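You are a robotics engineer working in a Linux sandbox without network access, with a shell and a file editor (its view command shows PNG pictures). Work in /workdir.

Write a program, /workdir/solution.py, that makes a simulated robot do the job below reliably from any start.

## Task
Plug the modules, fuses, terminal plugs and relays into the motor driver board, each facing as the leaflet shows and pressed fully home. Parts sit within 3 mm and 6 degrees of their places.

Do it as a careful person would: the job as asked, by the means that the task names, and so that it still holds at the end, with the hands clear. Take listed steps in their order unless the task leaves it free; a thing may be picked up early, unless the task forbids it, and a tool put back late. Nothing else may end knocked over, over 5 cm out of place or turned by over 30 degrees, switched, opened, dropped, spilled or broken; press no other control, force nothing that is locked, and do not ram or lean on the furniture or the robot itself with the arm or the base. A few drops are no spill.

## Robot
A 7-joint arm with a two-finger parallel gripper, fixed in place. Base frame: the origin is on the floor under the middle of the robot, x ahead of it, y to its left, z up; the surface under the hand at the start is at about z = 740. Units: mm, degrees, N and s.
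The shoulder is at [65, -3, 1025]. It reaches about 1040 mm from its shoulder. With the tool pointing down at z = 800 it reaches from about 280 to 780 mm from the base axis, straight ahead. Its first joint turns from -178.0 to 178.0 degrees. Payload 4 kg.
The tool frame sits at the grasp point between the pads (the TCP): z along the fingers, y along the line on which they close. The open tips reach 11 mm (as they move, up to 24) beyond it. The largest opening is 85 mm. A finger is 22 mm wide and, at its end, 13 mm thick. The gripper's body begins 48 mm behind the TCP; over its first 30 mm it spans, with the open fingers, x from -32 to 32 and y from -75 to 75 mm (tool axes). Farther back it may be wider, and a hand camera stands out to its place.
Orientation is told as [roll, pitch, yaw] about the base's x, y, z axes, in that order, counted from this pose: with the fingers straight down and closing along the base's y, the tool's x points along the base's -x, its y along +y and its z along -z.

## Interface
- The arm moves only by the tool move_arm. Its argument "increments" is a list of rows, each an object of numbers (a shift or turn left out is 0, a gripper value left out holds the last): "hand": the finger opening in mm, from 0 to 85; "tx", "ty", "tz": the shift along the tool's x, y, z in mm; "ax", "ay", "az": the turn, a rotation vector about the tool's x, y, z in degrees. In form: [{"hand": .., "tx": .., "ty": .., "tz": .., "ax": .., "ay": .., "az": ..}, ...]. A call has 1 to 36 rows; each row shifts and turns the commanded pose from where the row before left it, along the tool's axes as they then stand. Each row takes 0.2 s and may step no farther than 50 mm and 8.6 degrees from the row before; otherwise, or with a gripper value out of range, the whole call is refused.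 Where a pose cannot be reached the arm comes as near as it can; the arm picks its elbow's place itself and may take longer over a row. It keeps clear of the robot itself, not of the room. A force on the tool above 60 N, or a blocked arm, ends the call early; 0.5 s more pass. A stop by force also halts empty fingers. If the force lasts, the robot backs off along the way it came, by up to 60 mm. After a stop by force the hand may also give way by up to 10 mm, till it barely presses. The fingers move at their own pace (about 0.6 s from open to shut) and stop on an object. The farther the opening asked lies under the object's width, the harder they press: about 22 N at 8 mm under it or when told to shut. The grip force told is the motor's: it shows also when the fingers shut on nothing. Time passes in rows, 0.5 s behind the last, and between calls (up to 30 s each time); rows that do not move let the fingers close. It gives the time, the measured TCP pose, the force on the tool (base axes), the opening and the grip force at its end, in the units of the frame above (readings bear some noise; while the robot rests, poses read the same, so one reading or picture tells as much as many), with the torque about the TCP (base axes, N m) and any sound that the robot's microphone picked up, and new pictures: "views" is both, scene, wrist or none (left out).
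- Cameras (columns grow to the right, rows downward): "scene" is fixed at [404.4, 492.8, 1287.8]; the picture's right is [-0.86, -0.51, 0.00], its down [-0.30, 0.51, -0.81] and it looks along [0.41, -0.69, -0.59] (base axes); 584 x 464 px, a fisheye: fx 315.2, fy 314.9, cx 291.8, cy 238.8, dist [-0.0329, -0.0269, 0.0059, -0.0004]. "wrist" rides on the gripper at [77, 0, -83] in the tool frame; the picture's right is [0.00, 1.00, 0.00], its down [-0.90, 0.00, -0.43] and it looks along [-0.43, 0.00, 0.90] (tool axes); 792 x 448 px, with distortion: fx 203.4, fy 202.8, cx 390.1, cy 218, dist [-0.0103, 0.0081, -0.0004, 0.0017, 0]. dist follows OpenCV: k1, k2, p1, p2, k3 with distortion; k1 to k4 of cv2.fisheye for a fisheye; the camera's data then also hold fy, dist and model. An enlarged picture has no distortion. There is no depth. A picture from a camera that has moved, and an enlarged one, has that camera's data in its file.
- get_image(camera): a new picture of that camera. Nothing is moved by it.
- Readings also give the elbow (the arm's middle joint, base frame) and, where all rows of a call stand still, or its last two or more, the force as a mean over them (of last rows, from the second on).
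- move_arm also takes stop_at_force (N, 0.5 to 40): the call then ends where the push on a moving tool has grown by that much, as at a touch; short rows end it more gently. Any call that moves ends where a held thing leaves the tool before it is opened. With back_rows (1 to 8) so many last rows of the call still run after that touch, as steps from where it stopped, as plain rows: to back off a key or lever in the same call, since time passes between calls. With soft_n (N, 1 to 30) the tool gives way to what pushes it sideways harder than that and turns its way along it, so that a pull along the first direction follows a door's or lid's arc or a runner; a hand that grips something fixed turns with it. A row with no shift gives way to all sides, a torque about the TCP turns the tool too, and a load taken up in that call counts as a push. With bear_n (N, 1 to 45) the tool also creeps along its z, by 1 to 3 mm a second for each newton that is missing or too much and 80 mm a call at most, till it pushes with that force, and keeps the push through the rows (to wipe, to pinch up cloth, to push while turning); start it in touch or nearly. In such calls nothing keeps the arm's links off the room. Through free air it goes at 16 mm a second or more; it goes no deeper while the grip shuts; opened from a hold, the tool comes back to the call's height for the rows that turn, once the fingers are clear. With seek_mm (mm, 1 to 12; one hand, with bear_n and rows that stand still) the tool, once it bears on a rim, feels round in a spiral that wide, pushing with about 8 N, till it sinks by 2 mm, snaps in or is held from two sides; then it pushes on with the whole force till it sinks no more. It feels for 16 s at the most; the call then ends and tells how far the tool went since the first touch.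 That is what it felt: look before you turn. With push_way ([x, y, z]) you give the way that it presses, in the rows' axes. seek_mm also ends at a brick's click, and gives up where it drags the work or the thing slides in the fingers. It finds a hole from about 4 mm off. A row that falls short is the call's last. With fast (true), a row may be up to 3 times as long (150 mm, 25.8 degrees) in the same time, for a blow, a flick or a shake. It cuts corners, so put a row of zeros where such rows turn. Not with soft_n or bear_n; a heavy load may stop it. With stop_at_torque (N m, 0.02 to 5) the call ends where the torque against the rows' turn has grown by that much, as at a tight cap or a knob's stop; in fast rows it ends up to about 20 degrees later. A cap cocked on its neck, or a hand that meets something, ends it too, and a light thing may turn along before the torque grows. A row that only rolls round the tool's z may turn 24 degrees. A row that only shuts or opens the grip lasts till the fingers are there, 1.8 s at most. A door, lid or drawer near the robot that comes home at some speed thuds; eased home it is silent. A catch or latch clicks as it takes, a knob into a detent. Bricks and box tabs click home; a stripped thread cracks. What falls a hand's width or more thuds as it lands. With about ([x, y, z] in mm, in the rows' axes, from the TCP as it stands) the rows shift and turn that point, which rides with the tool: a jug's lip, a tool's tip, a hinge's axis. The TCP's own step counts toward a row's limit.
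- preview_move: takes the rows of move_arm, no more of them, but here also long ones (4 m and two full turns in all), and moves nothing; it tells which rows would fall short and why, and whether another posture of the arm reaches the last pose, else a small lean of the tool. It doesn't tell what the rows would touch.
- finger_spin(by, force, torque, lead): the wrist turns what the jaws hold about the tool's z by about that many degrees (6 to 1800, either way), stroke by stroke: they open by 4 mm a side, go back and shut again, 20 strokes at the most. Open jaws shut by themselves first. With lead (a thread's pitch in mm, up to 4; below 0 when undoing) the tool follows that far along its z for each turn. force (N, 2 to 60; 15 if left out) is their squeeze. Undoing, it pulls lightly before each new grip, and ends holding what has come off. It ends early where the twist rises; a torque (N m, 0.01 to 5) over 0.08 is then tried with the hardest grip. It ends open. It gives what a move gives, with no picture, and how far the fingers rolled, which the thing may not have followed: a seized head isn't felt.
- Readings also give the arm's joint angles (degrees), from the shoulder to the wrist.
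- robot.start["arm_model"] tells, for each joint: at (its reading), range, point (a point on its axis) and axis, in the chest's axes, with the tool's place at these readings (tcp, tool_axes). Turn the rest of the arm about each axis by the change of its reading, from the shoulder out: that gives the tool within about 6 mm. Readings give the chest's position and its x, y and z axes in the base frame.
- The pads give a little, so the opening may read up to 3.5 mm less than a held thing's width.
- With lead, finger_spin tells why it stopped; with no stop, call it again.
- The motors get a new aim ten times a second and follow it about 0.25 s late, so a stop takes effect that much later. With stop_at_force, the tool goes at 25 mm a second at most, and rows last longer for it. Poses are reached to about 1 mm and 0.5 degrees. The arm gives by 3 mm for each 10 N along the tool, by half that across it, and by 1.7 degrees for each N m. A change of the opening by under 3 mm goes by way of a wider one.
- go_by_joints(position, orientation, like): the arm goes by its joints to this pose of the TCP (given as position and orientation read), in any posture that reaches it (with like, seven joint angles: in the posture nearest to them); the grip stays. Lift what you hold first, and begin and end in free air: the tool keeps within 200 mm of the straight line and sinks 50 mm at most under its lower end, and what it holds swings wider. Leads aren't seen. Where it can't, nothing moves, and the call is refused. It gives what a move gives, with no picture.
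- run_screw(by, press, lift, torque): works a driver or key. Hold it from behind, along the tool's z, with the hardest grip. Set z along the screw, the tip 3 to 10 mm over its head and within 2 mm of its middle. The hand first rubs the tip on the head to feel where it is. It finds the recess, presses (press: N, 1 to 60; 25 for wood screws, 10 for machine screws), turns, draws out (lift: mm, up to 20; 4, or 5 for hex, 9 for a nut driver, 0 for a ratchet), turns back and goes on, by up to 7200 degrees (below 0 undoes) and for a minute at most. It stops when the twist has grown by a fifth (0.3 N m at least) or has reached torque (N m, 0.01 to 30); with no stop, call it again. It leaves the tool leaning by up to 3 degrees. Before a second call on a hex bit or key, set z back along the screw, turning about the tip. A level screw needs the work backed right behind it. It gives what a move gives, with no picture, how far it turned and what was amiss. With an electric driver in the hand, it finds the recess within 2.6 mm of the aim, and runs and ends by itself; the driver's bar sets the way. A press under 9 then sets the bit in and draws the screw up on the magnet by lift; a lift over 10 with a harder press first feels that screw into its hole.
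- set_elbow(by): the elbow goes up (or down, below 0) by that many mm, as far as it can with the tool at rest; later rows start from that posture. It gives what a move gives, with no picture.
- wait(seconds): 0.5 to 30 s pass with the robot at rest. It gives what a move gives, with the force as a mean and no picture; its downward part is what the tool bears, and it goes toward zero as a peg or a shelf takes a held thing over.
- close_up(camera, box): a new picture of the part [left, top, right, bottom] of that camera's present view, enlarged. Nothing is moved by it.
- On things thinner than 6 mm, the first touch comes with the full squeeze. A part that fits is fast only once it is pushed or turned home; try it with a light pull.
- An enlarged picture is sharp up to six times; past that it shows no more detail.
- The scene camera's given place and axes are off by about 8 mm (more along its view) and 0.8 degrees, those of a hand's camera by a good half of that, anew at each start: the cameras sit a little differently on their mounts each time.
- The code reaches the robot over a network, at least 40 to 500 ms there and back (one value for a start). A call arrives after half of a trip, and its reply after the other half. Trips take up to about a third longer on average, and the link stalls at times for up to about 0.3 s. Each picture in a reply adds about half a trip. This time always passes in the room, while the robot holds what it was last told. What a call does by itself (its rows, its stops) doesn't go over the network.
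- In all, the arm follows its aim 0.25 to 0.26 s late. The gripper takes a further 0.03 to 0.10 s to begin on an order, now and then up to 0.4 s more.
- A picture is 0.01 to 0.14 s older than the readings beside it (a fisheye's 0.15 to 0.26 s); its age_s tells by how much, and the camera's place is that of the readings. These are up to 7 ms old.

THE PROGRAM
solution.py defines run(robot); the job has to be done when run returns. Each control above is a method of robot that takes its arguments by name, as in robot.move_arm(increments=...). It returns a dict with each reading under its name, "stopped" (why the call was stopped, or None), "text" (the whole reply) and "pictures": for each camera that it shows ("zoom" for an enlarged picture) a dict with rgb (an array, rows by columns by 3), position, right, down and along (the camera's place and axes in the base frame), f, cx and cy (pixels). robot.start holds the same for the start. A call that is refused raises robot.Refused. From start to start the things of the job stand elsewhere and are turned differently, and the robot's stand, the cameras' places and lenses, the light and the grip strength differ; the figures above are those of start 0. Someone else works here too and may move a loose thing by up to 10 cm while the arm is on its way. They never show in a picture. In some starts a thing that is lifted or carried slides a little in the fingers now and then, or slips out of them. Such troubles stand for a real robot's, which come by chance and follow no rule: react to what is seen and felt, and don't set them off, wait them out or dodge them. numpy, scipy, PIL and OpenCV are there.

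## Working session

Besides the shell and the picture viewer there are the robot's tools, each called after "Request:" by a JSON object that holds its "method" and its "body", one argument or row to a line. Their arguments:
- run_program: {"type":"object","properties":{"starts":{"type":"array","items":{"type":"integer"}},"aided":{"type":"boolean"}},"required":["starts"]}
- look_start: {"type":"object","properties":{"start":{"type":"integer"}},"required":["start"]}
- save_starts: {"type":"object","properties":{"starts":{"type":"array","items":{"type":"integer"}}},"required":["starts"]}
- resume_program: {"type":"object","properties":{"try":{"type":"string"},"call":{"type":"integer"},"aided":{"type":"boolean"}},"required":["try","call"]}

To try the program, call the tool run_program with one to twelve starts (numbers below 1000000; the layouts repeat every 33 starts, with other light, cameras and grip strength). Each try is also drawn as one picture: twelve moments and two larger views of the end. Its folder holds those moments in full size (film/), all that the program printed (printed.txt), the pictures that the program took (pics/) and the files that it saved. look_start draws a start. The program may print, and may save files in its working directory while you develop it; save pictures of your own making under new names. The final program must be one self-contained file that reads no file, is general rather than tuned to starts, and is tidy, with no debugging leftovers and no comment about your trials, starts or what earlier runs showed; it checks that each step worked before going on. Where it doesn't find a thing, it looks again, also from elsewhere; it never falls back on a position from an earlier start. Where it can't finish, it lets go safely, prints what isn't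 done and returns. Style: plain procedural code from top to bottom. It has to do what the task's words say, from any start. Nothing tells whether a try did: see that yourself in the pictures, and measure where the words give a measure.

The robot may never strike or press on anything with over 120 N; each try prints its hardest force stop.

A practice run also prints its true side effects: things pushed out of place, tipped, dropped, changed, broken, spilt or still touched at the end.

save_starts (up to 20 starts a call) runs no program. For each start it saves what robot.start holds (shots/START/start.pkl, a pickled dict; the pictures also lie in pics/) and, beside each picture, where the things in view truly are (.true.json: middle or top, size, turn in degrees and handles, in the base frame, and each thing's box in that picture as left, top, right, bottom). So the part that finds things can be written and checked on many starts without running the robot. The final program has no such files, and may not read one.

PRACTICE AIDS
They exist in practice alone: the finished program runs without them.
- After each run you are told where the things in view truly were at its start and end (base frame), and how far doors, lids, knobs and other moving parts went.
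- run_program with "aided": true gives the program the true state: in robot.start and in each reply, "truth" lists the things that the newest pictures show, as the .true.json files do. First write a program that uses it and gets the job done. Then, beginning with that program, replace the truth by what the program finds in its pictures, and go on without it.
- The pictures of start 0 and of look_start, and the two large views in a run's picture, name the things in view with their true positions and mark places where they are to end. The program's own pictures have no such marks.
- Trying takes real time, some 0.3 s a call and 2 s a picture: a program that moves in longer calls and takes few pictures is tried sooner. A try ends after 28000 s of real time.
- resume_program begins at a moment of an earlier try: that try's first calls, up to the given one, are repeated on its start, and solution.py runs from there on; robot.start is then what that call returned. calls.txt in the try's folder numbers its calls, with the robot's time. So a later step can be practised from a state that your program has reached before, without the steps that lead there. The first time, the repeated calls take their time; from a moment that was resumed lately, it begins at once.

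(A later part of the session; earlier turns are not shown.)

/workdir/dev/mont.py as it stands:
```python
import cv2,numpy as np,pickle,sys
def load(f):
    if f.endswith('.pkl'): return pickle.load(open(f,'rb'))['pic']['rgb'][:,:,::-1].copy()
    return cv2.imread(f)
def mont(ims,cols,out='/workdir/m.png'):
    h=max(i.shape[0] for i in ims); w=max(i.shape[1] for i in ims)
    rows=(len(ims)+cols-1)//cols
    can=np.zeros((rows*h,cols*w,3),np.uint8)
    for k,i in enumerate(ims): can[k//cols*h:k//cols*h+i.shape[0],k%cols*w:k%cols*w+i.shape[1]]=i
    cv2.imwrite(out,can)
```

```bash
cd /workdir; wc -l runs/013_*/log.txt; sed -n 150,400p runs/013_start0/log.txt | cut -c1-220
```

```text
  307 runs/013_start0/log.txt
  242 runs/013_start2/log.txt
  549 total
 596.4          search_pose -> display module [747.4  -7.3 758.1] tilt 76 yaw 19 v[84, 85] agree 0.13 match -0.78 lead 98 merit -327
 596.4          search_pose -> grey fuse [741.1  -9.  742.1] tilt 87 yaw 60 v[84, 85] agree 0.73 match 2.77 lead 214 merit 925
 596.4      follow_up -> missing {}
 596.4    plan_grip -> #8 grey fuse [741.1  -9.  742.1] tilt 87 yaw 60 cost 10.7  w19 o28 lean 42/45 tw 0
 608.8      still_there -> True v86 agree 0.92 r[ 0.1 -0.   0.1] t[-0.1  0.   0.6]
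 618.4      edge_to -> err [0.97 0.06 0.07] Fz -0.3
 622.6      measure_grip -> v87 agree 0.90 r[-0.1  0.7  0.1] t[-0.1  0.6 -0. ] open 18.7 f 22 
 630.8      measure_grip -> v88 agree 0.65 r[ 0.1 -2.7 -0.1] t[ 0.1 -0.6  0. ] open 18.7 f 22 SLID
 637.4      edge_to -> err [ 0.11  0.12 -0.13] Fz -0.4
 643.6          note -> heard snap stopped None F [1.1, -0.2, 8.3] open 18.7
 643.6      push -> True snap True off [0.1 0.2 0.4] | 5.6:4(-1,1) 5.1:7(-2,-0) 4.7:10(-2,-1) 3.0:11(-2,-2) -0.3:8(1,-0)
 648.6    seen_height -> v89 -0.2
 648.6  fit_part === FUSE 5 A
 648.6    plan_grip -> #9 brown fuse [455.1   5.  741.7] tilt 86 yaw 94 cost 15.7 ASIDE w19 o28 lean 4/90 tw 0
 657.0      still_there -> True v90 agree 0.86 r[0.3 0.5 0.1] t[-0.1 -0.   0.3]
 666.2      edge_to -> err [ 0.42  0.12 -0.28] Fz 0.1
 670.5      measure_grip -> v91 agree 0.65 r[-0.1 -0.7  0.2] t[-0.1  0.4 -0.3] open 19.5 f 22 
 674.2      measure_grip -> v92 agree 0.67 r[-0.  -0.4  0.2] t[-0.5  0.1 -0.4] open 19.5 f 22 
 679.2        note -> heard None stopped stopped in row 8: the force on the tool changed by as much as was asked; the commanded pose now lies on the row's line, as far along as the tool got F [-0.4, -0.2, 0.7] open 19.5
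 684.3    put_aside -> brown fuse [433.2 -74.6 742. ] tilt 87 yaw 140
 684.3    inspect [433. -75. 742.]
 689.9      search_pose -> brown fuse [433.4 -74.6 742.1] tilt 87 yaw -40 v[93, 94] agree 0.69 match 2.77 lead 344 merit 902
 689.9      search_pose -> relay [431.9 -80.1 760.2] tilt 57 yaw -6 v[93, 94] agree 0.05 match -1.71 lead 59 merit -1531
 689.9    plan_grip -> #10 brown fuse [433.4 -74.6 742.1] tilt 87 yaw -40 cost 10.1  w19 o28 lean 49/38 tw 0
 699.4      still_there -> True v95 agree 0.85 r[-0.  -0.   0.2] t[-0.1 -0.2  0.6]
 709.0      edge_to -> err [-0.3   0.35 -0.05] Fz 0.0
 713.2      measure_grip -> v96 agree 0.73 r[-0.1  0.4  0.1] t[-0.2 -0.1 -0.2] open 19.4 f 20 
 719.6      measure_grip -> v97 agree 0.69 r[-0.  -3.5  0.1] t[-0.9  0.1 -1.2] open 19.4 f 20 SLID
 726.7      edge_to -> err [-0.73  0.26 -0.29] Fz 2.2
 736.1      push -> True snap False off [ 5.4 -0.4  1.9] | 6.2:6(-3,1) 4.6:7(-1,0) 3.8:10(-1,1) 2.4:11(0,-0) 2.3:15(-2,1) 2.3:19(-4,0) 2.2:24(-5,1) 2.1:28(-4,2)
 737.1      measure_grip -> v98 agree 0.70 r[0.  0.4 0.1] t[-0.3  0.3 -0.2] open 18.8 f 20 
 739.6      measure_grip -> v99 agree 0.54 r[-0.   1.9  0. ] t[-0.2  0.  -0.1] open 18.8 f 20 
 745.5      edge_to -> err [ 0.13 -0.56 -0.93] Fz -0.5
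 757.2      push -> True snap False off [-0.6  0.4  2.7] | 3.4:1(0,-0) 1.2:-0(-0,-0) 0.6:-0(-1,-0) -0.5:3(-1,1) -0.7:9(-2,0) -1.6:11(-4,0) -1.8:12(-2,-1) -2.0:16(-2,0) -2.2:21(-3,-2) -2.4:26(-4,0)
 758.2      measure_grip -> v100 agree 0.83 r[0.1 0.4 0.1] t[-0.4  0.3 -0.2] open 18.8 f 19 
 763.0    seen_height -> v101 1.2
 765.0    seen_height -> v103 -7.8
 765.0    press_home brown fuse
 787.9      push -> True snap False off [-0.  -0.5 12. ] | 5.4:1(0,0) 2.3:-0(-1,0) 0.2:0(0,-0) -2.3:0(0,0) -5.0:1(0,0) -6.6:-0(1,0) -9.0:0(-0,-0) -10.8:-0(0,-0) -12.0:0(-0,0) -12.0:7(-1,1) -12.0:10(-3,-0) -12.0:15(-5,-0)
 791.2    seen_height -> v105 -4.4
 791.2  fit_part === FUSE 10 A
 791.2    plan_grip -> #11 NONE red fuse [672.7 366.8 745.5] tilt 86 yaw 179
 791.2  fit_part -> FAILED
 791.2  fit_part === MOTOR 1
 791.2    plan_grip -> #12 wide plug [568.8 -76.2 754. ] tilt 0 yaw -158 cost 2.2  w14 o23 lean 0/0 tw 0
 800.1      still_there -> True v106 agree 0.89 r[ 0.1 -0.4  0.1] t[ 0.1 -0.   0. ]
 809.7      edge_to -> err [ 1.36 -0.1  -0.15] Fz -1.3
 814.0      measure_grip -> v107 agree 0.81 r[ 0.1 -0.4  0.2] t[0.8 0.5 0.7] open 14.1 f 20 
 818.3      measure_grip -> v108 agree 0.60 r[-0.2  0.1  0.1] t[ 0.4 -0.3  0.3] open 14.1 f 21 
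 824.5      edge_to -> err [-0.08 -0.49  0.55] Fz 0.0
 831.8          note -> heard snap stopped None F [-0.3, -0.6, 9.5] open 14.1
 831.8      push -> True snap True off [-0.9 -0.1  1. ] | 6.8:2(-0,0) 5.8:5(-1,-1) 4.9:9(-1,-2) 4.3:8(-0,-2) 1.0:9(-1,-2) -0.9:10(-0,-1)
 836.2    seen_height -> v109 0.0
 836.2  fit_part === MOTOR 2
 836.2    plan_grip -> #13 wide plug [535.1 282.2 750.5] tilt 89 yaw 142 cost 10.1 ASIDE w20 o29 lean 37/53 tw 0
 846.1      still_there -> True v110 agree 0.94 r[-0.2 -0.1  0.2] t[ 0.1 -0.1 -0.2]
 855.5      edge_to -> err [-0.65  0.19  0.22] Fz -0.8
 859.6      measure_grip -> v111 agree 0.79 r[-0.2 -0.5  0.1] t[ 0.  -0.6  0. ] open 20.1 f 20 
 865.9      measure_grip -> v112 agree 0.72 r[0.1 0.5 0.1] t[-0.4  0.3  0. ] open 20.1 f 20 
 871.1        note -> heard None stopped stopped in row 8: the force on the tool changed by as much as was asked; the commanded pose now lies on the row's line, as far along as the tool got F [0.3, -0.4, 1.9] open 20.1
 875.9    put_aside -> wide plug [433.3 319.9 750.8] tilt 0 yaw -160
 875.9    inspect [433. 320. 751.]
 882.6      search_pose -> wide plug [428.8 331.5 746.8] tilt 90 yaw -160 v[113, 114] agree 0.77 match 2.83 lead 192 merit 1588
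 882.6      search_pose -> narrow plug [429.8 332.5 749.2] tilt 78 yaw -7 v[113, 114] agree 0.23 match 2.80 lead 6 merit 947
 882.6    plan_grip -> #14 wide plug [428.8 331.5 746.8] tilt 90 yaw -160 cost 5.0  w20 o29 lean 60/30 tw 0
 894.5      still_there -> True v115 agree 0.99 r[ 0.9 -0.2  0.1] t[-0.2 -0.   0.8]
 904.1      edge_to -> err [-0.03  0.07  0.12] Fz -0.1
 908.2      measure_grip -> v116 agree 0.76 r[-0.1  0.8  0.1] t[-0.4  0.1 -0.1] open 20.5 f 20 
 913.8      measure_grip -> v117 agree 0.89 r[ 0.1  0.4 -0. ] t[-0.7  0.6 -0.2] open 20.5 f 19 
 919.9      edge_to -> err [-0.06 -0.05 -0.51] Fz -0.6
 925.9          note -> heard snap stopped None F [-1.5, 0.8, 9.6] open 20.5
 925.9      push -> True snap True off [-0.4  0.5 -0.6] | 6.6:3(-2,1) 6.2:6(-3,-1) 5.1:8(-3,-1) 3.9:11(-1,1) 0.7:10(-2,1)
 930.7    seen_height -> v118 0.1
 930.7  fit_part === MOTOR 3
 930.7    plan_grip -> #15 wide plug [ 714.6 -223.   750. ] tilt 0 yaw 177 cost 1.8  w14 o23 lean 0/0 tw 0
 935.7      still_there -> True v119 agree 0.91 r[-0.2 -0.3 -0.3] t[ 0.1 -0.1  0. ]
 945.4      edge_to -> err [-0.6  -0.17 -0.57] Fz -0.1
 949.8      measure_grip -> v120 agree 0.57 r[ 0.3 -0.   0. ] t[-0.1  0.6  0.2] open 14.0 f 22 
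 954.7      measure_grip -> v121 agree 0.50 r[0.1 0.  0. ] t[0.2 0.4 0.2] open 14.0 f 22 
 960.9      edge_to -> err [0.8  0.87 0.57] Fz 5.0
 964.7          note -> heard snap stopped None F [0.9, 3.1, 9.4] open 14.0
 964.7      push -> True snap True off [ 1.3  0.7 -3.7] | 9.6:9(1,3) 7.9:10(0,3) 3.7:9(1,3)
 969.8    seen_height -> v122 1.1
 969.8  fit_part === 12 V IN
 969.8    plan_grip -> #16 narrow plug [702.1 471.1 750.1] tilt 0 yaw 20 cost 3.6  w14 o23 lean 22/23 tw 0
 975.5      still_there -> True v123 agree 1.00 r[ 0.1  0.3 -0.2] t[-0.3 -0.3  0. ]
 984.9      edge_to -> err [-0.49  0.7   0.96] Fz 1.0
 988.9      measure_grip -> v124 agree 0.69 r[ 0.1 -0.6  0.1] t[-0.2  0.5 -0. ] open 14.1 f 20 
 994.7      measure_grip -> v125 agree 0.69 r[-0. -0. -0.] t[ 0.9 -0.2  0.7] open 14.1 f 19 
1000.9      edge_to -> err [ 0.3   0.01 -0.43] Fz 2.2
1005.7          note -> heard snap stopped None F [3.0, -0.3, 7.8] open 14.1
1005.7      push -> True snap True off [ 0.5 -0.4 -1. ] | 7.7:4(4,-0) 6.1:6(2,1) 3.4:7(2,0) 1.2:8(3,-0)
1010.3    seen_height -> v126 1.4
1012.5    seen_height -> v128 2.0
1012.5    press_home narrow plug
1028.8      push -> True snap False off [ 1.2 -0.5  0.6] | 5.7:-0(-0,0) 1.8:-0(1,0) 0.2:2(-1,-0) 0.1:9(-3,-2) -0.1:11(-2,-1) -0.1:13(-4,-1) -0.3:20(-4,-0) -0.4:23(-4,-1) -0.5:27(-3,0) -0.6:31(-4,1) -0.6:34(-4,2)
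1033.5    seen_height -> v130 1.3
1033.5  fit_part === RELAY 1
1033.5    plan_grip -> #17 relay [408.  156.1 760.6] tilt 0 yaw -77 cost 1.2  w22 o30 lean 0/0 tw 0
1038.2      still_there -> True v131 agree 0.90 r[-0.1 -0.  -0.1] t[-0.  -0.2  0. ]
1047.7      edge_to -> err [ 0.53  0.27 -0.69] Fz -0.9
1052.0      measure_grip -> v132 agree 0.78 r[ 0.5 -0.2 -0. ] t[-0.1  0.4 -0.3] open 21.7 f 20 
1055.5      measure_grip -> v133 agree 0.82 r[ 0.5 -0.3  0.1] t[ 0.3  0.8 -0.5] open 21.7 f 19 
1061.7      edge_to -> err [-0.05 -0.18  0.  ] Fz -0.6
1065.6      push -> False snap False off [-0.2 -0.5 -5.7] | 6.6:2(-3,-0) 6.2:6(-4,2) 5.7:9(-5,-1)
1068.3      measure_grip -> v134 agree 0.70 r[0.3 1.1 0.2] t[ 0.3  0.7 -0.5] open 21.7 f 20 
1074.2      edge_to -> err [-0.94  0.23 -0.14] Fz 0.2
1082.7          note -> heard snap stopped None F [-2.4, -1.2, 14.6] open 21.7
1082.7      push -> True snap True off [ 0.1 -0.1 -0.5] | 6.5:4(0,0) 6.2:5(2,0) 5.7:9(-1,-0) 5.2:12(-4,-1) 4.0:14(-5,-1) 3.6:14(-5,-1) 0.5:15(-2,-1)
1087.7    seen_height -> v135 1.6
1089.7    seen_height -> v137 0.6
1089.7  fit_part === RELAY 2
1089.7    plan_grip -> #18 relay [622.1 498.3 760.9] tilt 0 yaw 155 cost 1.9  w22 o30 lean 15/15 tw 0
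1095.5      still_there -> True v138 agree 0.76 r[-0.2  0.1 -0. ] t[-0.1 -0.4 -0.1]
1104.7      edge_to -> err [-0.48 -0.05  0.05] Fz 0.5
1108.8      measure_grip -> v139 agree 0.64 r[ 0.1 -0.2 -0.2] t[-0.3 -0.1 -0.1] open 21.6 f 20 
1115.6      measure_grip -> v140 agree 0.71 r[ 0.  -0.6  0.2] t[-0.6  0.8 -0.1] open 21.6 f 20 
1121.5      edge_to -> err [ 0.55 -0.87  0.02] Fz -0.3
1125.4      push -> False snap False off [-1.   0.5 -6. ] | 6.8:2(1,-0) 6.2:6(1,-1) 6.0:8(0,-0)
1128.1      measure_grip -> v141 agree 0.69 r[-0.  -0.6  0.1] t[-0.7  0.4 -0.2] open 21.6 f 21 
1134.4      edge_to -> err [ 0.69  0.5  -0.54] Fz 0.7
1138.1      push -> False snap False off [-1.   0.2 -6. ] | 7.0:3(1,1) 6.8:6(0,0) 6.1:10(-1,1)
1140.8      measure_grip -> v142 agree 0.72 r[-0.   0.7  0.2] t[-0.4  0.5 -0.5] open 21.6 f 21 
1147.0      edge_to -> err [-0.38  0.2  -0.41] Fz 0.3
1150.6      push -> False snap False off [-1.7 -0.4 -5.9] | 7.1:3(-1,-0) 6.4:6(-2,-0) 6.2:9(-2,-1)
1153.4      measure_grip -> v143 agree 0.71 r[-0.   0.5  0.2] t[-0.6  0.7 -0.5] open 21.6 f 20 
1160.2      edge_to -> err [-0.31  0.06  0.52] Fz -0.2
1164.1      push -> False snap False off [-1.6  0.  -6.2] | 7.3:3(-2,0) 6.9:8(-3,1) 6.4:11(-4,2)
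1167.6      measure_grip -> v144 agree 0.71 r[-0.1  1.4  0.2] t[-0.1  0.6 -0.4] open 21.6 f 20 
1173.5      edge_to -> err [ 0.2  -0.52 -0.13] Fz -0.7
1178.5      push -> False snap False off [-1.2  0.3 -5.9] | 7.1:2(4,-0) 6.6:5(2,0) 6.2:7(2,-0) 6.0:12(1,-2)
1181.2      measure_grip -> v145 agree 0.73 r[-0.1  1.6  0.2] t[-0.4  0.7 -0.5] open 21.6 f 20 
1187.4      edge_to -> err [ 0.15 -0.13 -0.27] Fz 0.1
1196.8          note -> heard snap stopped None F [0.0, 0.7, 17.9] open 21.6
1196.8      push -> True snap True off [ 0.6 -0.1 -0.4] | 7.2:4(0,-1) 7.0:5(1,-1) 5.4:9(-1,-0) 4.6:11(-1,0) 3.2:14(-2,1) 2.2:16(-2,0) 1.1:18(-2,1) 0.2:18(0,1)
1201.4    seen_height -> v146 1.8
1203.7    seen_height -> v148 1.1
1203.7  fit_part === RELAY 3
1203.7    plan_grip -> #19 relay [ 774.6 -301.7  760.5] tilt 1 yaw 145 cost 1.5  w28 o37 lean 16/15 tw 0
1208.7      still_there -> True v149 agree 0.87 r[ 0.2 -0.9 -0.3] t[ 0.9 -0.   0.1]
1213.4    pick SETBACK the fingers met something on their way down
1213.4    get_free 
1215.3    inspect [ 775. -302.  760.]
1222.9      search_pose -> brown fuse [ 770.8 -304.1  752.3] tilt 77 yaw -123 v[150, 151] agree 0.32 match 1.85 lead 19 merit 640
1222.9      search_pose -> relay [ 774.3 -301.5  760.4] tilt 0 yaw 145 v[150, 151] agree 0.88 match 2.72 lead 1088 merit 3393
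1222.9    plan_grip -> #20 relay [ 774.3 -301.5  760.4] tilt 0 yaw 145 cost 2.2  w28 o37 lean 30/30 tw 0
1234.8      still_there -> True v152 agree 0.73 r[0.2 0.1 0.1] t[-0.1 -0.3  0.1]
1244.4      edge_to -> err [-0.04 -0.53 -0.38] Fz -1.0
1248.7      measure_grip -> v153 agree 0.73 r[-0.   0.3 -0.1] t[-0.2 -0.7  0.1] open 28.0 f 22 
1258.7      measure_grip -> v154 agree 0.76 r[-0.1  0.1  0.1] t[-0.   0.  -0.4] open 28.0 f 21 
1264.8      edge_to -> err [ 0.45 -0.01  0.26] Fz -0.3
1272.2          note -> heard snap stopped None F [-0.3, -1.0, 11.7] open 28.0
1272.2      push -> True snap True off [-0.7  0.  -0.5] | 6.4:3(1,0) 6.0:5(0,-1) 5.6:8(0,0) 4.4:11(-2,-1) 3.7:14(-4,-1) 0.8:12(-0,-1)
1277.0    seen_height -> v155 0.8
1277.0  fit_part === FUSE 10 A
1277.0    plan_grip -> #21 NONE red fuse [672.7 366.8 745.5] tilt 86 yaw 179
1277.0  fit_part -> FAILED
1281.6  END cpu 198 pics 155
```

```bash
cd /workdir; cut -c1-220 runs/013_start2/log.txt | head -230
```

```text
  53.3    calibrate -> [1.   1.   1.   1.   0.99 1.  ] board [564.34  24.49 753.02]
  71.6      note -> heard None stopped stopped in row 12: the force on the tool changed by as much as was asked; the commanded pose now lies on the row's line, as far along as the tool got F [-0.1, 0.0, 0.6] open 0.0
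  73.2    calibrate -> [1.   1.   1.   1.   0.99 1.  ] board [564.28  24.52 753.65]
  73.2  set_up -> table 740.05 leaflet [760.59   2.72 739.42]
  73.2    inspect [ 356. -143.  749.]
  82.0      search_pose -> wide plug [ 357.  -142.5  749.1] tilt 1 yaw -119 v[14, 15] agree 0.74 match 2.56 lead 128 merit 1141
  82.0      search_pose -> narrow plug [ 356.8 -142.5  752.6] tilt 72 yaw -171 v[14, 15] agree 0.26 match 2.44 lead 2 merit 792
  82.0    inspect [395. -15. 749.]
  91.4      search_pose -> brown fuse [391.8 -23.8 758.6] tilt 106 yaw -11 v[16, 17] agree 0.28 match 2.37 lead 16 merit 811
  91.4      search_pose -> relay [393.4 -17.2 761. ] tilt 0 yaw 41 v[16, 17] agree 0.45 match 2.53 lead 608 merit 3715
  99.8      search_pose -> brown fuse [387.7 -20.4 750.6] tilt 104 yaw -48 v[16, 17, 18] agree 0.13 match 2.48 lead 1 merit 698
  99.8      search_pose -> relay [392.5 -16.8 760.9] tilt 0 yaw 41 v[16, 17, 18] agree 0.42 match 2.53 lead 754 merit 3623
 111.2      search_pose -> brown fuse [392.7 -15.8 779.7] tilt 92 yaw 38 v[17, 18, 19] agree 0.26 match 2.19 lead 117 merit 625
 111.2      search_pose -> relay [392.4 -17.1 761. ] tilt 0 yaw 39 v[17, 18, 19] agree 0.42 match 2.57 lead 783 merit 3499
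 111.2    inspect [359. 111. 749.]
 125.1      search_pose -> processor module [359.1 110.1 746.7] tilt 0 yaw 97 v[20, 21] agree 0.71 match 2.32 lead 525 merit 1939
 125.1      search_pose -> display module [358.6 108.9 744.6] tilt 44 yaw -87 v[20, 21] agree 0.31 match -0.17 lead 4 merit -6
 125.1      search_pose -> grey fuse [360.6 120.5 746.9] tilt 74 yaw 111 v[20, 21] agree 0.36 match 2.10 lead 20 merit 688
 125.1      search_pose -> brown fuse [359.2 112.6 746.5] tilt 127 yaw 9 v[20, 21] agree 0.24 match -0.39 lead 5 merit -26
 125.1    inspect [387. 197. 749.]
 140.3      search_pose -> stepper driver [387.2 197.2 751.2] tilt 0 yaw 8 v[22, 23] agree 0.71 match 2.42 lead 142 merit 1033
 140.3    inspect [543. 316. 749.]
 150.5      search_pose -> red fuse [544.2 317.1 746.2] tilt 87 yaw 124 v[24, 25] agree 0.64 match 2.72 lead 297 merit 867
 150.5    inspect [528. 440. 749.]
 158.7      search_pose -> stepper driver [527.  440.8 751.2] tilt 0 yaw -42 v[26, 27] agree 0.67 match 2.50 lead 148 merit 949
 158.7    inspect [590. 438. 749.]
 169.1      search_pose -> wide plug [590.5 438.  750.1] tilt 0 yaw 53 v[28, 29] agree 0.60 match 2.47 lead 94 merit 1287
 169.1      search_pose -> narrow plug [590.6 440.6 751.4] tilt 131 yaw -48 v[28, 29] agree 0.24 match 2.65 lead 14 merit 863
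 169.1    inspect [707. 324. 749.]
 179.7      search_pose -> wide plug [706.5 322.8 753.9] tilt 158 yaw 117 v[30, 31] agree 0.20 match 0.90 lead 4 merit 329
 179.7      search_pose -> narrow plug [706.  323.3 749.4] tilt 2 yaw -134 v[30, 31] agree 0.74 match 2.41 lead 139 merit 694
 179.7    inspect [739. 297. 749.]
 190.8      search_pose -> processor module [741.  295.7 756.3] tilt 97 yaw 102 v[32, 33] agree 0.14 match -0.38 lead 0 merit -114
 190.8      search_pose -> display module [742.  295.4 759.3] tilt 105 yaw -127 v[32, 33] agree 0.34 match -0.93 lead 16 merit -397
 190.8      search_pose -> grey fuse [743.6 300.1 742.2] tilt 87 yaw 120 v[32, 33] agree 0.68 match 2.76 lead 221 merit 890
 190.8    inspect [701. 177. 749.]
 204.9      search_pose -> processor module [692.4 174.3 763. ] tilt 120 yaw -88 v[34, 35] agree 0.28 match 0.44 lead 30 merit 299
 204.9      search_pose -> grey fuse [689.9 190.1 758.2] tilt 122 yaw -100 v[34, 35] agree 0.21 match 0.35 lead 4 merit 132
 204.9      search_pose -> brown fuse [701.3 185.5 775.7] tilt 117 yaw -87 v[34, 35] agree 0.25 match 1.29 lead 34 merit 406
 204.9      search_pose -> relay [696.4 177.7 761. ] tilt 0 yaw 27 v[34, 35] agree 0.49 match 1.19 lead 422 merit 2071
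 219.8      search_pose -> processor module [697.6 177.4 762. ] tilt 111 yaw 109 v[34, 35, 36] agree 0.13 match 0.32 lead 9 merit 236
 219.8      search_pose -> grey fuse [697.  173.4 778.4] tilt 159 yaw 60 v[34, 35, 36] agree 0.21 match 0.33 lead 19 merit 93
 219.8      search_pose -> brown fuse [701.9 173.3 775. ] tilt 133 yaw 29 v[34, 35, 36] agree 0.20 match 1.59 lead 88 merit 558
 219.8      search_pose -> relay [696.4 177.2 760.7] tilt 1 yaw -154 v[34, 35, 36] agree 0.54 match 1.69 lead 400 merit 2447
 219.8    inspect [678.  37. 749.]
 240.8      search_pose -> brown fuse [679.5  49.  760.9] tilt 20 yaw -25 v[37, 38] agree 0.34 match 2.29 lead 10 merit 595
 240.8      search_pose -> relay [675.4  36.7 761. ] tilt 0 yaw -23 v[37, 38] agree 0.59 match 2.71 lead 921 merit 3836
 240.8    inspect [ 610. -172.  749.]
 252.5      search_pose -> processor module [ 607.6 -168.2  755.3] tilt 136 yaw 27 v[39, 40] agree 0.53 match 0.95 lead 24 merit 839
 252.5      search_pose -> display module [ 607.  -170.7  751.6] tilt 0 yaw 28 v[39, 40] agree 0.65 match 1.38 lead 58 merit 1671
 252.5      search_pose -> grey fuse [ 601.9 -173.4  757.5] tilt 77 yaw -150 v[39, 40] agree 0.37 match 1.71 lead 0 merit 557
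 252.5    inspect [ 548. -208.  749.]
 268.7      search_pose -> wide plug [ 545.8 -206.6  754.1] tilt 0 yaw -99 v[41, 42] agree 0.68 match 2.58 lead 290 merit 1324
 268.7      search_pose -> narrow plug [ 545.4 -207.5  755.6] tilt 88 yaw -167 v[41, 42] agree 0.33 match 2.64 lead 19 merit 889
 268.7    inspect [ 667. -187.  749.]
 277.6      search_pose -> brown fuse [ 666.7 -186.7  742.2] tilt 87 yaw 72 v[43, 44] agree 0.55 match 1.32 lead 190 merit 460
 277.6      search_pose -> relay [ 671.2 -189.6  762.9] tilt 156 yaw 178 v[43, 44] agree 0.14 match -1.92 lead 51 merit -1607
 277.6    inspect [ 460. -377.  749.]
 290.5      search_pose -> stepper driver [ 461.  -375.8  751.2] tilt 0 yaw -168 v[45, 46] agree 0.66 match 2.10 lead 211 merit 921
 290.5  follow_up -> missing {}
 290.5  fit_part === PROCESSOR
 290.5    plan_grip -> #1 processor module [359.1 110.1 746.7] tilt 0 yaw 97 cost 3.2  w18 o27 lean 0/0 tw 0
 299.8      still_there -> True v47 agree 0.85 r[ 0.4  0.2 -0.2] t[-0.2 -0.8 -0. ]
 311.6      edge_to -> err [-0.25 -0.39 -0.03] Fz -0.1
 316.6      measure_grip -> v48 agree 0.64 r[ 0.1 -1.7 -0.2] t[-0.1  0.3 -0.4] open 18.0 f 20 
 324.6      measure_grip -> v49 agree 0.52 r[ 0.   1.5 -0.2] t[-0.6 -0.7 -0.5] open 18.0 f 21 
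 327.8      edge_to -> err [-0.02  0.16 -0.17] Fz -0.1
 336.6          note -> heard snap stopped None F [-3.0, -0.1, 14.3] open 18.0
 336.6      push -> True snap True off [0.2 0.4 0.6] | 4.6:2(1,0) 3.8:6(0,0) 3.6:8(-0,1) 2.4:11(-1,1) 1.9:14(-3,-0) -0.6:14(-3,-0)
 342.8    seen_height -> v50 0.8
 342.8  fit_part === DISPLAY
 342.8    plan_grip -> #2 display module [ 607.  -170.7  751.6] tilt 0 yaw 28 cost 2.2  w19 o28 lean 0/0 tw 0
 353.5      still_there -> True v51 agree 0.52 r[0.6 0.  0. ] t[-0.2 -0.9  0.1]
 365.6      edge_to -> err [ 0.01  0.33 -0.36] Fz -0.2
 370.5      measure_grip -> v52 agree 0.67 r[-0.1 -0.5  0.4] t[-0.6 -0.2 -0.3] open 19.5 f 20 
 380.3      measure_grip -> v53 agree 0.60 r[-0.2  0.3  0.4] t[-1.1 -0.8 -1.8] open 19.5 f 20 SLID
 386.4      edge_to -> err [ 0.23 -0.04  0.01] Fz 1.6
 392.4          note -> heard snap stopped None F [-3.1, -0.7, 11.0] open 18.8
 392.4      push -> True snap True off [-0.7  0.2 -1.4] | 6.6:6(-2,-1) 5.7:8(-3,-1) 3.8:11(-3,-2) 1.4:11(-3,-1)
 398.1    seen_height -> v54 2.4
 401.7    seen_height -> v56 1.6
 401.7    press_home display module
 424.2      push -> True snap False off [ 0.3 -1.   0.5] | 5.2:-0(1,-0) 2.9:0(-0,0) 0.9:0(-0,-0) 0.1:3(-1,-0) -0.0:7(-2,1) -0.1:10(-4,-1) -0.3:15(-4,0) -0.4:19(-4,0) -0.4:21(-5,1) -0.3:26(-5,1) -0.4:30(-6,1) -0.5:32(-6,0
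 429.0    seen_height -> v58 1.2
 429.0  fit_part === DRIVER 1
 429.0    plan_grip -> #3 stepper driver [387.2 197.2 751.2] tilt 0 yaw 8 cost 2.4  w12 o20 lean 0/0 tw 0
 437.6      still_there -> True v59 agree 0.90 r[-0.1  0.1 -0.2] t[-0.4 -0.4  0. ]
 449.6      edge_to -> err [0.12 0.14 0.31] Fz 1.6
 454.4      measure_grip -> v60 agree 0.60 r[-0.   0.2  0.1] t[0.1 0.  0.1] open 11.7 f 22 
 460.9      measure_grip -> v61 agree 0.99 r[-0.1 -0.1  0.1] t[ 0.1 -0.3  0. ] open 11.7 f 22 
 467.7      edge_to -> err [ 0.09  0.09 -0.08] Fz -0.3
 471.0      push -> False snap False off [ 0.2 -0.  -5.3] | 5.8:6(2,0) 5.3:8(1,0)
 474.0      measure_grip -> v62 agree 0.99 r[ 0.  -0.1  0.1] t[0.3 0.4 0.1] open 11.7 f 22 
 481.9      edge_to -> err [0.65 0.38 0.5 ] Fz -0.7
 485.1      push -> False snap False off [ 1.   0.5 -5.3] | 6.2:3(5,0) 5.3:8(4,0)
 488.1      measure_grip -> v63 agree 0.99 r[ 0.  -0.   0.1] t[0.  0.2 0. ] open 11.7 f 22 
 496.0      edge_to -> err [-0.63  0.47  0.14] Fz 0.2
 502.0          note -> heard snap stopped None F [-5.2, -1.2, 9.6] open 11.7
 502.0      push -> True snap True off [-0.4 -0.6 -0.7] | 5.6:5(-5,-0) 4.5:7(-5,-1) 3.6:10(-7,-2) 0.7:10(-5,-1)
 507.8    seen_height -> v64 0.6
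 507.8  fit_part === DRIVER 2
 507.8    plan_grip -> #4 stepper driver [527.  440.8 751.2] tilt 0 yaw -42 cost 2.4  w12 o20 lean 0/0 tw 0
 513.9      still_there -> True v65 agree 0.96 r[-0.   0.2 -0.4] t[ 0.  -0.5  0. ]
 525.4      edge_to -> err [ 0.6  -0.88  0.65] Fz 4.8
 530.2      measure_grip -> v66 agree 0.89 r[-0.1  0.1 -0. ] t[-0.3 -0.6 -0. ] open 11.7 f 22 
 535.5      measure_grip -> v67 agree 1.00 r[-0.1 -0.1 -0. ] t[-0.5 -0.4 -0.4] open 11.7 f 22 
 540.8      edge_to -> err [-0.06  0.24 -0.01] Fz 0.9
 546.8          note -> heard snap stopped None F [2.0, -0.2, 9.1] open 11.7
 546.8      push -> True snap True off [-0.1 -0.4 -1. ] | 6.0:6(1,1) 4.8:8(1,0) 3.8:10(-0,-1) 1.0:9(2,-0)
 552.7    seen_height -> v68 0.4
 552.7  fit_part === DRIVER 3
 552.7    plan_grip -> #5 stepper driver [ 461.  -375.8  751.2] tilt 0 yaw -168 cost 2.4  w12 o20 lean 0/0 tw 0
 559.7      still_there -> True v69 agree 0.92 r[-0.2 -0.1 -0.4] t[ 0.2  0.9 -0. ]
 571.4      edge_to -> err [1.18 0.31 0.55] Fz 5.6
 576.4      measure_grip -> v70 agree 0.98 r[-0.  -0.5 -0. ] t[ 0.9 -0.2  0.7] open 11.7 f 22 
 582.1      measure_grip -> v71 agree 0.99 r[ 0.1 -0.3  0.1] t[0.1 0.7 0.1] open 11.7 f 22 
 590.1      edge_to -> err [ 0.26  0.06 -0.16] Fz -0.2
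 596.1          note -> heard snap stopped None F [1.4, 0.2, 7.1] open 11.7
 596.1      push -> True snap True off [ 0.4  0.1 -0.9] | 5.7:4(2,1) 4.8:7(2,-1) 3.7:10(1,0) 0.9:7(1,0)
 601.9    seen_height -> v72 -0.2
 601.9  fit_part === FUSE 2 A
 601.9    plan_grip -> #6 grey fuse [743.6 300.1 742.2] tilt 87 yaw 120 cost 10.4  w19 o32 lean 49/38 tw 12
 608.0      still_there -> True v73 agree 0.88 r[-0.1 -0.   0. ] t[-0.2 -0.   0.1]
 619.8      edge_to -> err [-0.38  0.17  0.61] Fz 0.6
 624.6      measure_grip -> v74 agree 0.30 r[-0.  -0.1  0. ] t[ 0.2 -0.2  0.2] open 19.0 f 18 
 634.8      measure_grip -> v75 agree 0.26 r[ 0.  -4.1  0. ] t[1.9 0.3 0.8] open 19.0 f 18 SLID
 644.2      edge_to -> err [-0.47 -0.09  0.58] Fz -0.4
 655.8      push -> True snap False off [-0.2 -1.1 -0.4] | 6.2:4(-0,-0) 4.4:6(-1,-0) 3.0:6(-2,-1) 1.5:8(-3,-1) 1.3:13(-5,-1) 1.2:16(-5,-0) 0.7:20(-4,-0) 0.5:22(-4,0)
 657.0      measure_grip -> v76 agree 0.55 r[-0.  -0.   0.1] t[0.1 0.  0. ] open 19.0 f 19 
 663.4    seen_height -> v77 1.4
 668.5    seen_height -> v79 1.3
 668.5    press_home grey fuse
 678.9          note -> heard snap stopped None F [0.0, 2.1, 5.3] open 0.0
 678.9      push -> True snap True off [-1.4 -0.9 -1.2] | 5.6:0(-0,-0) 3.0:0(-0,1) 2.6:3(-0,-0) 1.2:5(0,2)
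 682.9    seen_height -> v81 0.1
 682.9  fit_part === FUSE 5 A
 682.9    plan_grip -> #7 brown fuse [ 666.7 -186.7  742.2] tilt 87 yaw 72 cost 13.2 ASIDE w19 o28 lean 4/82 tw 0
 689.3      still_there -> True v82 agree 0.80 r[-0.3 -0.3  0.4] t[-0.2 -0.1  0.3]
 701.1      edge_to -> err [ 0.28 -0.21  0.46] Fz -0.6
 705.9      measure_grip -> v83 agree 0.66 r[0.  0.3 0. ] t[0.3 0.1 0.1] open 18.9 f 19 
 711.0      measure_grip -> v84 agree 0.77 r[ 0.   0.3 -0.2] t[ 0.6 -0.3  0.5] open 18.9 f 19 
 717.6        note -> heard None stopped stopped in row 10: the force on the tool changed by as much as was asked; the commanded pose now lies on the row's line, as far along as the tool got F [0.2, -1.7, 1.4] open 18.9
 723.6    put_aside -> brown fuse [ 510.3 -416.9  741.3] tilt 87 yaw 140
 723.6    inspect [ 510. -417.  741.]
 731.3      search_pose -> brown fuse [ 511.1 -417.2  742.2] tilt 87 yaw -39 v[85, 86] agree 0.57 match 2.62 lead 267 merit 857
 731.3      search_pose -> relay [ 513.3 -410.8  754.4] tilt 13 yaw 150 v[85, 86] agree 0.10 match -1.44 lead 226 merit -1220
 731.3    plan_grip -> #8 brown fuse [ 511.1 -417.2  742.2] tilt 87 yaw -39 cost 7.9  w19 o28 lean 57/30 tw 0
 741.4      still_there -> True v87 agree 0.89 r[-0.1  0.7  0.1] t[-0.9  0.   0.7]
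 748.5      edge_to -> err [ 0.05 -0.03 -0.28] Fz -0.4
 753.3      measure_grip -> v88 agree 0.95 r[-0.1  0.4 -0. ] t[0.2 0.1 0.2] open 18.8 f 22 
 760.5      measure_grip -> v89 agree 0.79 r[-0.1  0.2 -0. ] t[-0.1 -0.2 -0.2] open 18.8 f 22 
 764.9      edge_to -> err [ 0.01  0.01 -0.21] Fz 0.4
 770.8          note -> heard snap stopped None F [-2.1, -0.1, 8.3] open 18.8
 770.8      push -> True snap True off [-0.3 -0.3 -0.7] | 5.7:3(-1,-0) 5.4:7(-1,-0) 4.7:10(-2,-1) 0.8:8(-2,-0)
 776.8    seen_height -> v90 0.4
 776.8  fit_part === FUSE 10 A
 776.8    plan_grip -> #9 red fuse [544.2 317.1 746.2] tilt 87 yaw 124 cost 11.8  w19 o23 lean 49/38 tw 0
 784.1      still_there -> True v91 agree 0.97 r[-0.   0.2  0.1] t[-0.7 -0.  -0. ]
 795.8      edge_to -> err [-0.41 -0.32  0.61] Fz 0.5
 800.6      measure_grip -> v92 agree 0.94 r[-0.   0.4  0. ] t[0.3 0.  0.3] open 18.7 f 22 
 807.3      measure_grip -> v93 agree 0.94 r[ 0.1  2.3 -0.1] t[ 1.6 -0.   1.5] open 18.7 f 21 SLID
 814.8      edge_to -> err [-0.01  0.08 -0.12] Fz -0.8
 820.8          note -> heard snap stopped None F [0.5, 0.8, 8.0] open 18.7
 820.8      push -> True snap True off [-0.7  0.  -1. ] | 5.9:3(0,0) 5.2:7(-0,-1) 3.5:9(-1,3) 1.2:8(0,1)
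 826.8    seen_height -> v94 0.4
 826.8  fit_part === MOTOR 1
 826.8    plan_grip -> #10 wide plug [ 545.8 -206.6  754.1] tilt 0 yaw -99 cost 2.0  w14 o23 lean 0/0 tw 0
 834.0      still_there -> True v95 agree 0.98 r[ 0.  -0.2 -0.2] t[ 0.3 -0.   0.1]
 845.9      edge_to -> err [-0.32  0.02  0.24] Fz 0.4
 850.7      measure_grip -> v96 agree 0.58 r[-0.3  0.   0. ] t[-0.  -0.9  0.1] open 13.9 f 19 
 855.7      measure_grip -> v97 agree 0.72 r[-0.2 11.7 -0. ] t[ 0.5 -1.1  1.2] open 13.9 f 19 SLID
 865.7      edge_to -> err [0.26 0.17 0.37] Fz 0.0
 877.3      push -> True snap False off [ 1.6 -0.6 -0.2] | 4.9:0(-0,-0) 4.6:4(-1,-0) 4.1:7(-3,0) 3.4:11(-2,0) 2.3:12(-3,1) 0.4:13(-3,0) 0.3:20(-4,-1) -0.1:23(-4,-1)
 878.5        note -> heard snap stopped None F [-0.4, -1.4, 2.8] open 13.9
 878.5      measure_grip -> v98 agree 0.56 r[-0.1  0.1 -0. ] t[-0.3 -0.  -0.2] open 13.9 f 19 
 884.5    seen_height -> v99 -0.0
 884.5  fit_part === MOTOR 2
 884.5    plan_grip -> #11 wide plug [590.5 438.  750.1] tilt 0 yaw 53 cost 1.8  w14 o23 lean 0/0 tw 0
 890.4      still_there -> True v100 agree 0.95 r[-0.1 -0.1 -0.3] t[-0.3  0.7  0. ]
 902.0      edge_to -> err [-0.36 -0.41 -0.45] Fz 1.1
 906.9      measure_grip -> v101 agree 0.73 r[-0.3  0.1  0. ] t[-0.2 -0.6  0.1] open 14.1 f 20 
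 914.2      measure_grip -> v102 agree 0.71 r[-0.2 -0.4  0. ] t[ 0.1 -0.3  0.1] open 14.1 f 18 
 922.1      edge_to -> err [ 0.43 -0.19 -0.29] Fz -0.9
 929.3          note -> heard snap stopped None F [-0.1, -0.7, 9.1] open 14.1
 929.3      push -> True snap True off [-0.5 -0.6 -0.1] | 6.8:3(3,-1) 6.0:6(1,0) 4.5:9(-0,-0) 3.8:12(-1,-0) 0.1:9(-0,-1)
 935.1    seen_height -> v103 0.6
 935.1  fit_part === MOTOR 3
 935.1    plan_grip -> #12 wide plug [ 357.  -142.5  749.1] tilt 1 yaw -119 cost 2.3  w14 o23 lean 8/8 tw 0
 942.9      still_there -> True v104 agree 0.86 r[-0.5 -0.2  0.3] t[ 0.8 -0.9  0.1]
 954.8      edge_to -> err [ 0.36 -0.52 -0.17] Fz 0.4
 959.8      measure_grip -> v105 agree 0.79 r[-0.3 -0.1  0.1] t[-0.8 -0.5 -0.6] open 13.9 f 19 
 964.3      measure_grip -> v106 agree 0.73 r[-0.3 -2.2  0.1] t[-1.2 -0.9 -0.3] open 13.9 f 19 SLID
 973.1      edge_to -> err [-0.25  0.03  0.48] Fz -0.1
 980.5          note -> heard snap stopped None F [-2.0, -1.0, 9.7] open 13.9
 980.5      push -> True snap True off [-1.3 -0.   0.4] | 6.6:3(-1,0) 6.5:9(-2,-1) 5.1:9(-2,-1) 2.9:11(-3,-2) -0.3:10(-2,-1)
 986.3    seen_height -> v107 1.4
 989.1    seen_height -> v109 1.0
 989.1  fit_part === 12 V IN
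 989.1    plan_grip -> #13 narrow plug [706.  323.3 749.4] tilt 2 yaw -134 cost 2.8  w14 o23 lean 7/8 tw 0
 995.8      still_there -> True v110 agree 0.85 r[-0.7  0.   0.1] t[-0.1 -0.5  0. ]
1007.5      edge_to -> err [-0.1  -0.2  -0.68] Fz -0.2
1012.4      measure_grip -> v111 agree 1.00 r[ 0.1 -0.5 -0.1] t[-0.  -0.6  0. ] open 14.4 f 22 
1017.9      measure_grip -> v112 agree 0.95 r[ 0.   0.  -0.1] t[-0.2 -1.1 -0.1] open 14.4 f 22 
1025.7      edge_to -> err [-0.16  0.14 -0.34] Fz -0.3
1032.8          note -> heard snap stopped None F [-2.2, -0.9, 9.3] open 14.4
1032.8      push -> True snap True off [-1.   0.   0.2] | 6.7:2(-0,-2) 5.5:6(-0,-4) 4.1:7(-2,-1) 1.5:6(-1,-0) -0.3:9(-2,-1)
1038.6    seen_height -> v113 0.2
1038.6  fit_part === RELAY 1
1038.6    plan_grip -> #14 relay [392.4 -17.1 761. ] tilt 0 yaw 39 cost 1.3  w22 o30 lean 8/8 tw 0
1044.1      still_there -> True v114 agree 0.85 r[0.  0.1 1.9] t[-0.2 -0.5  0. ]
1055.9      edge_to -> err [-0.42 -0.21 -0.69] Fz -0.6
1061.0      measure_grip -> v115 agree 0.81 r[-0.6 -1.  -0.1] t[-0.2 -0.8 -0.2] open 21.7 f 21 
1067.8      measure_grip -> v116 agree 0.81 r[-0.4 -0.6 -0. ] t[-0.2 -0.2 -0.5] open 21.7 f 21 
1075.9      edge_to -> err [-0.26  0.43 -0.15] Fz 0.7
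1084.7          note -> heard snap stopped None F [-1.6, 0.4, 14.0] open 21.7
1084.7      push -> True snap True off [-0.3 -0.3 -1.1] | 6.8:4(-1,-0) 6.5:8(-2,0) 5.5:10(-1,0) 4.5:12(-3,-1) 3.6:14(-2,0) 1.1:14(-2,0)
1090.5    seen_height -> v117 1.7
1093.1    seen_height -> v119 2.2
1093.1    press_home relay
1115.0      push -> True snap False off [ 1.1 -0.2  0. ] | 4.7:-0(-0,0) 2.5:0(0,0) 1.0:2(-1,0) 0.6:5(-0,-0) 0.4:8(-0,0) 0.1:12(-1,-1) 0.1:15(-1,-1) 0.1:19(-3,-1) 0.1:21(-3,-1) 0.1:27(-6,-2) 0.1:30(-6,-2) -0.0:33(-5,-2)
1118.8    seen_height -> v121 0.4
1118.8  fit_part === RELAY 2
1118.8    plan_grip -> #15 relay [696.4 177.2 760.7] tilt 1 yaw -154 cost 1.2  w28 o37 lean 1/0 tw 0
1124.2      still_there -> True v122 agree 0.75 r[ 0.  -0.9  0.3] t[0.4 0.1 0.1]
1135.7      edge_to -> err [-0.17  0.59 -0.05] Fz -0.1
1140.7      measure_grip -> v123 agree 0.70 r[ 0.5 -0.6 -0. ] t[ 0.6 -0.3 -0.4] open 28.2 f 21 
1146.4      measure_grip -> v124 agree 0.69 r[ 0.4 -0.4 -0.1] t[ 0.7 -0.5 -0.8] open 28.2 f 21 
1149.5      edge_to -> err [-0.05 -0.12  0.08] Fz 0.0
1158.4          note -> heard snap stopped None F [-2.4, 0.0, 11.5] open 28.2
1158.4      push -> True snap True off [ 0.2 -0.3 -0.1] | 6.7:2(-1,1) 5.8:7(-2,-1) 5.6:9(-3,-0) 4.7:11(-3,-1) 3.6:13(-3,0) 0.1:12(-2,0)
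```

```bash
cd /workdir; ls runs/013_start0 | grep -v '^v[0-9]' | head -50; ls runs/013_start0/film; cat runs/013_start0/printed.txt | head -40; head -c 1500 shots/0/pics/*scene*.true.json; du -sh runs; df -h /workdir | tail -1; cat dev/lib.py
```

```text
calls.txt
end.pkl
film
film.png
job.pkl
log.txt
pics
plan01.pkl
plan02.pkl
plan03.pkl
plan04.pkl
plan05.pkl
plan06.pkl
plan07.pkl
plan08.pkl
plan09.pkl
plan10.pkl
plan11.pkl
plan12.pkl
plan13.pkl
plan14.pkl
plan15.pkl
plan16.pkl
plan17.pkl
plan18.pkl
plan19.pkl
plan20.pkl
plan21.pkl
printed.txt
solution.py
00_0s.png
01_35s.png
02_99s.png
03_145s.png
04_204s.png
05_317s.png
06_435s.png
07_672s.png
08_784s.png
09_917s.png
10_1128s.png
11_1282s.png
PROCESSOR: it slipped out of the fingers
FUSE 2 A: it slipped out of the fingers
RELAY 3: the fingers met something on their way down
Not done: FUSE 10 A
{"time_s": 0.0, "things": [{"name": "plug-in relay", "centre": [622.0, 499.0, 761.0], "size": [22.0, 28.0, 42.0], "yaw": 155.0, "tilt": 0, "foot_top_z": [740.0, 782.0], "box": [166, 438, 194, 464]}, {"name": "plug-in relay", "centre": [408.0, 157.0, 761.0], "size": [22.0, 28.0, 42.0], "yaw": -77.0, "tilt": 0, "foot_top_z": [740.0, 782.0], "box": [375, 355, 395, 378]}, {"name": "plug-in relay", "centre": [775.0, -301.0, 761.0], "size": [22.0, 28.0, 42.0], "yaw": 145.0, "tilt": 0, "foot_top_z": [740.0, 782.0], "box": [318, 201, 330, 215]}, {"name": "stepper driver", "centre": [441.0, 103.0, 751.0], "size": [20.0, 16.0, 22.0], "yaw": -149.0, "tilt": 0, "foot_top_z": [740.0, 762.0], "box": [373, 338, 384, 350]}, {"name": "stepper driver", "centre": [743.0, 451.0, 751.0], "size": [20.0, 16.0, 22.0], "yaw": 32.0, "tilt": 0, "foot_top_z": [740.0, 762.0], "box": [146, 392, 161, 404]}, {"name": "wide terminal plug", "centre": [535.0,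 283.0, 751.0], "size": [20.0, 14.0, 20.0], "yaw": 142.0, "tilt": 90, "foot_top_z": [744.0, 758.0], "box": [287, 386, 301, 400]}, {"name": "wide terminal plug", "centre": [569.0, -75.0, 754.0], "size": [20.0, 14.0, 20.0], "yaw": -158.0, "tilt": 0, "foot_top_z": [744.0, 764.0], "box": [353, 268, 361, 276]}, {"name": "wide terminal plug", "centre": [715.0, -222.0, 750.0], "size": [20.0, 14.0, 20.0], "yaw": 178.0, "tilt": 0, "foot_top_z": [740.0, 760.0]}, {"name": "display module", "centre": [461.0, -81.0, 749.0], "size": [50.0, 19.0, 18.0], "yaw": -29.0, "ti1.5G	runs
/dev/vda        252G  2.9G   79G   4% /
import glob,sys,json,pickle,time
sys.path.insert(0,'/workdir/dev')
for _f in sorted(glob.glob('/workdir/src/*.py')):
    exec(compile(open(_f).read(),_f,'exec'),globals())
from mont import mont
np.set_printoptions(precision=2,suppress=True,linewidth=200)
def truth(s): return json.load(open(f'/workdir/shots/{s}/pics/000_scene.true.json'))['things']
def overlay(view,name,pose,up=2,size=None,col=(255,255,0),im=None):
    kind=KINDS[name]; pts,_,_=edge_points(kind.boxes,0.25)
    o=place(inverse(pose),view.camera[:3,3]); d=pts-o
    ok=np.concatenate([(1-np.minimum(cast(kind.boxes,o,q)[0],1))*np.linalg.norm(q,axis=1)<.15 for q in np.array_split(d,len(d)//2000+1)])
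    if im is None: im=cv2.resize((255*(np.clip(view.rgb[:,:,::-1],0,255)/255.)**.7).astype(np.uint8),None,fx=up,fy=up,interpolation=cv2.INTER_CUBIC)
    q=((project(view,place(pose,pts[ok]))+.5)*up-.5).round().astype(int); k=(q>=0).all(1)&(q<im.shape[1::-1]).all(1); im[q[k,1],q[k,0]]=col
    if size:
        m=(q.min(0)+q.max(0))//2; im=cv2.getRectSubPix(im,size,(float(m[0]),float(m[1])))
    return im
def loadv(f,cal=True):
    v=pickle.load(open(f,'rb')); v.rgb=v.rgb.astype(np.float32); v.backdrop=None
    if cal: v.camera=mounted(v.told,job.mount_error)
    return v
def loadjob(d):
    for k,v in pickle.load(open(d+'/job.pkl','rb')).items(): setattr(job,k,v)
    job.random=np.random.default_rng(0); job.shoulder=np.array([60.,0,1025]); job.loose=[]; job.fitted=[]; job.held=None; job.reading={'opening':85,'joint angles':[0,30,0,90,0,60,0]}
def kname(n): return next(k for k in KINDS if all(w in n for w in k.split()))
def bgr(v): return np.clip(v.rgb[:,:,::-1],0,255).astype(np.uint8).copy()
```

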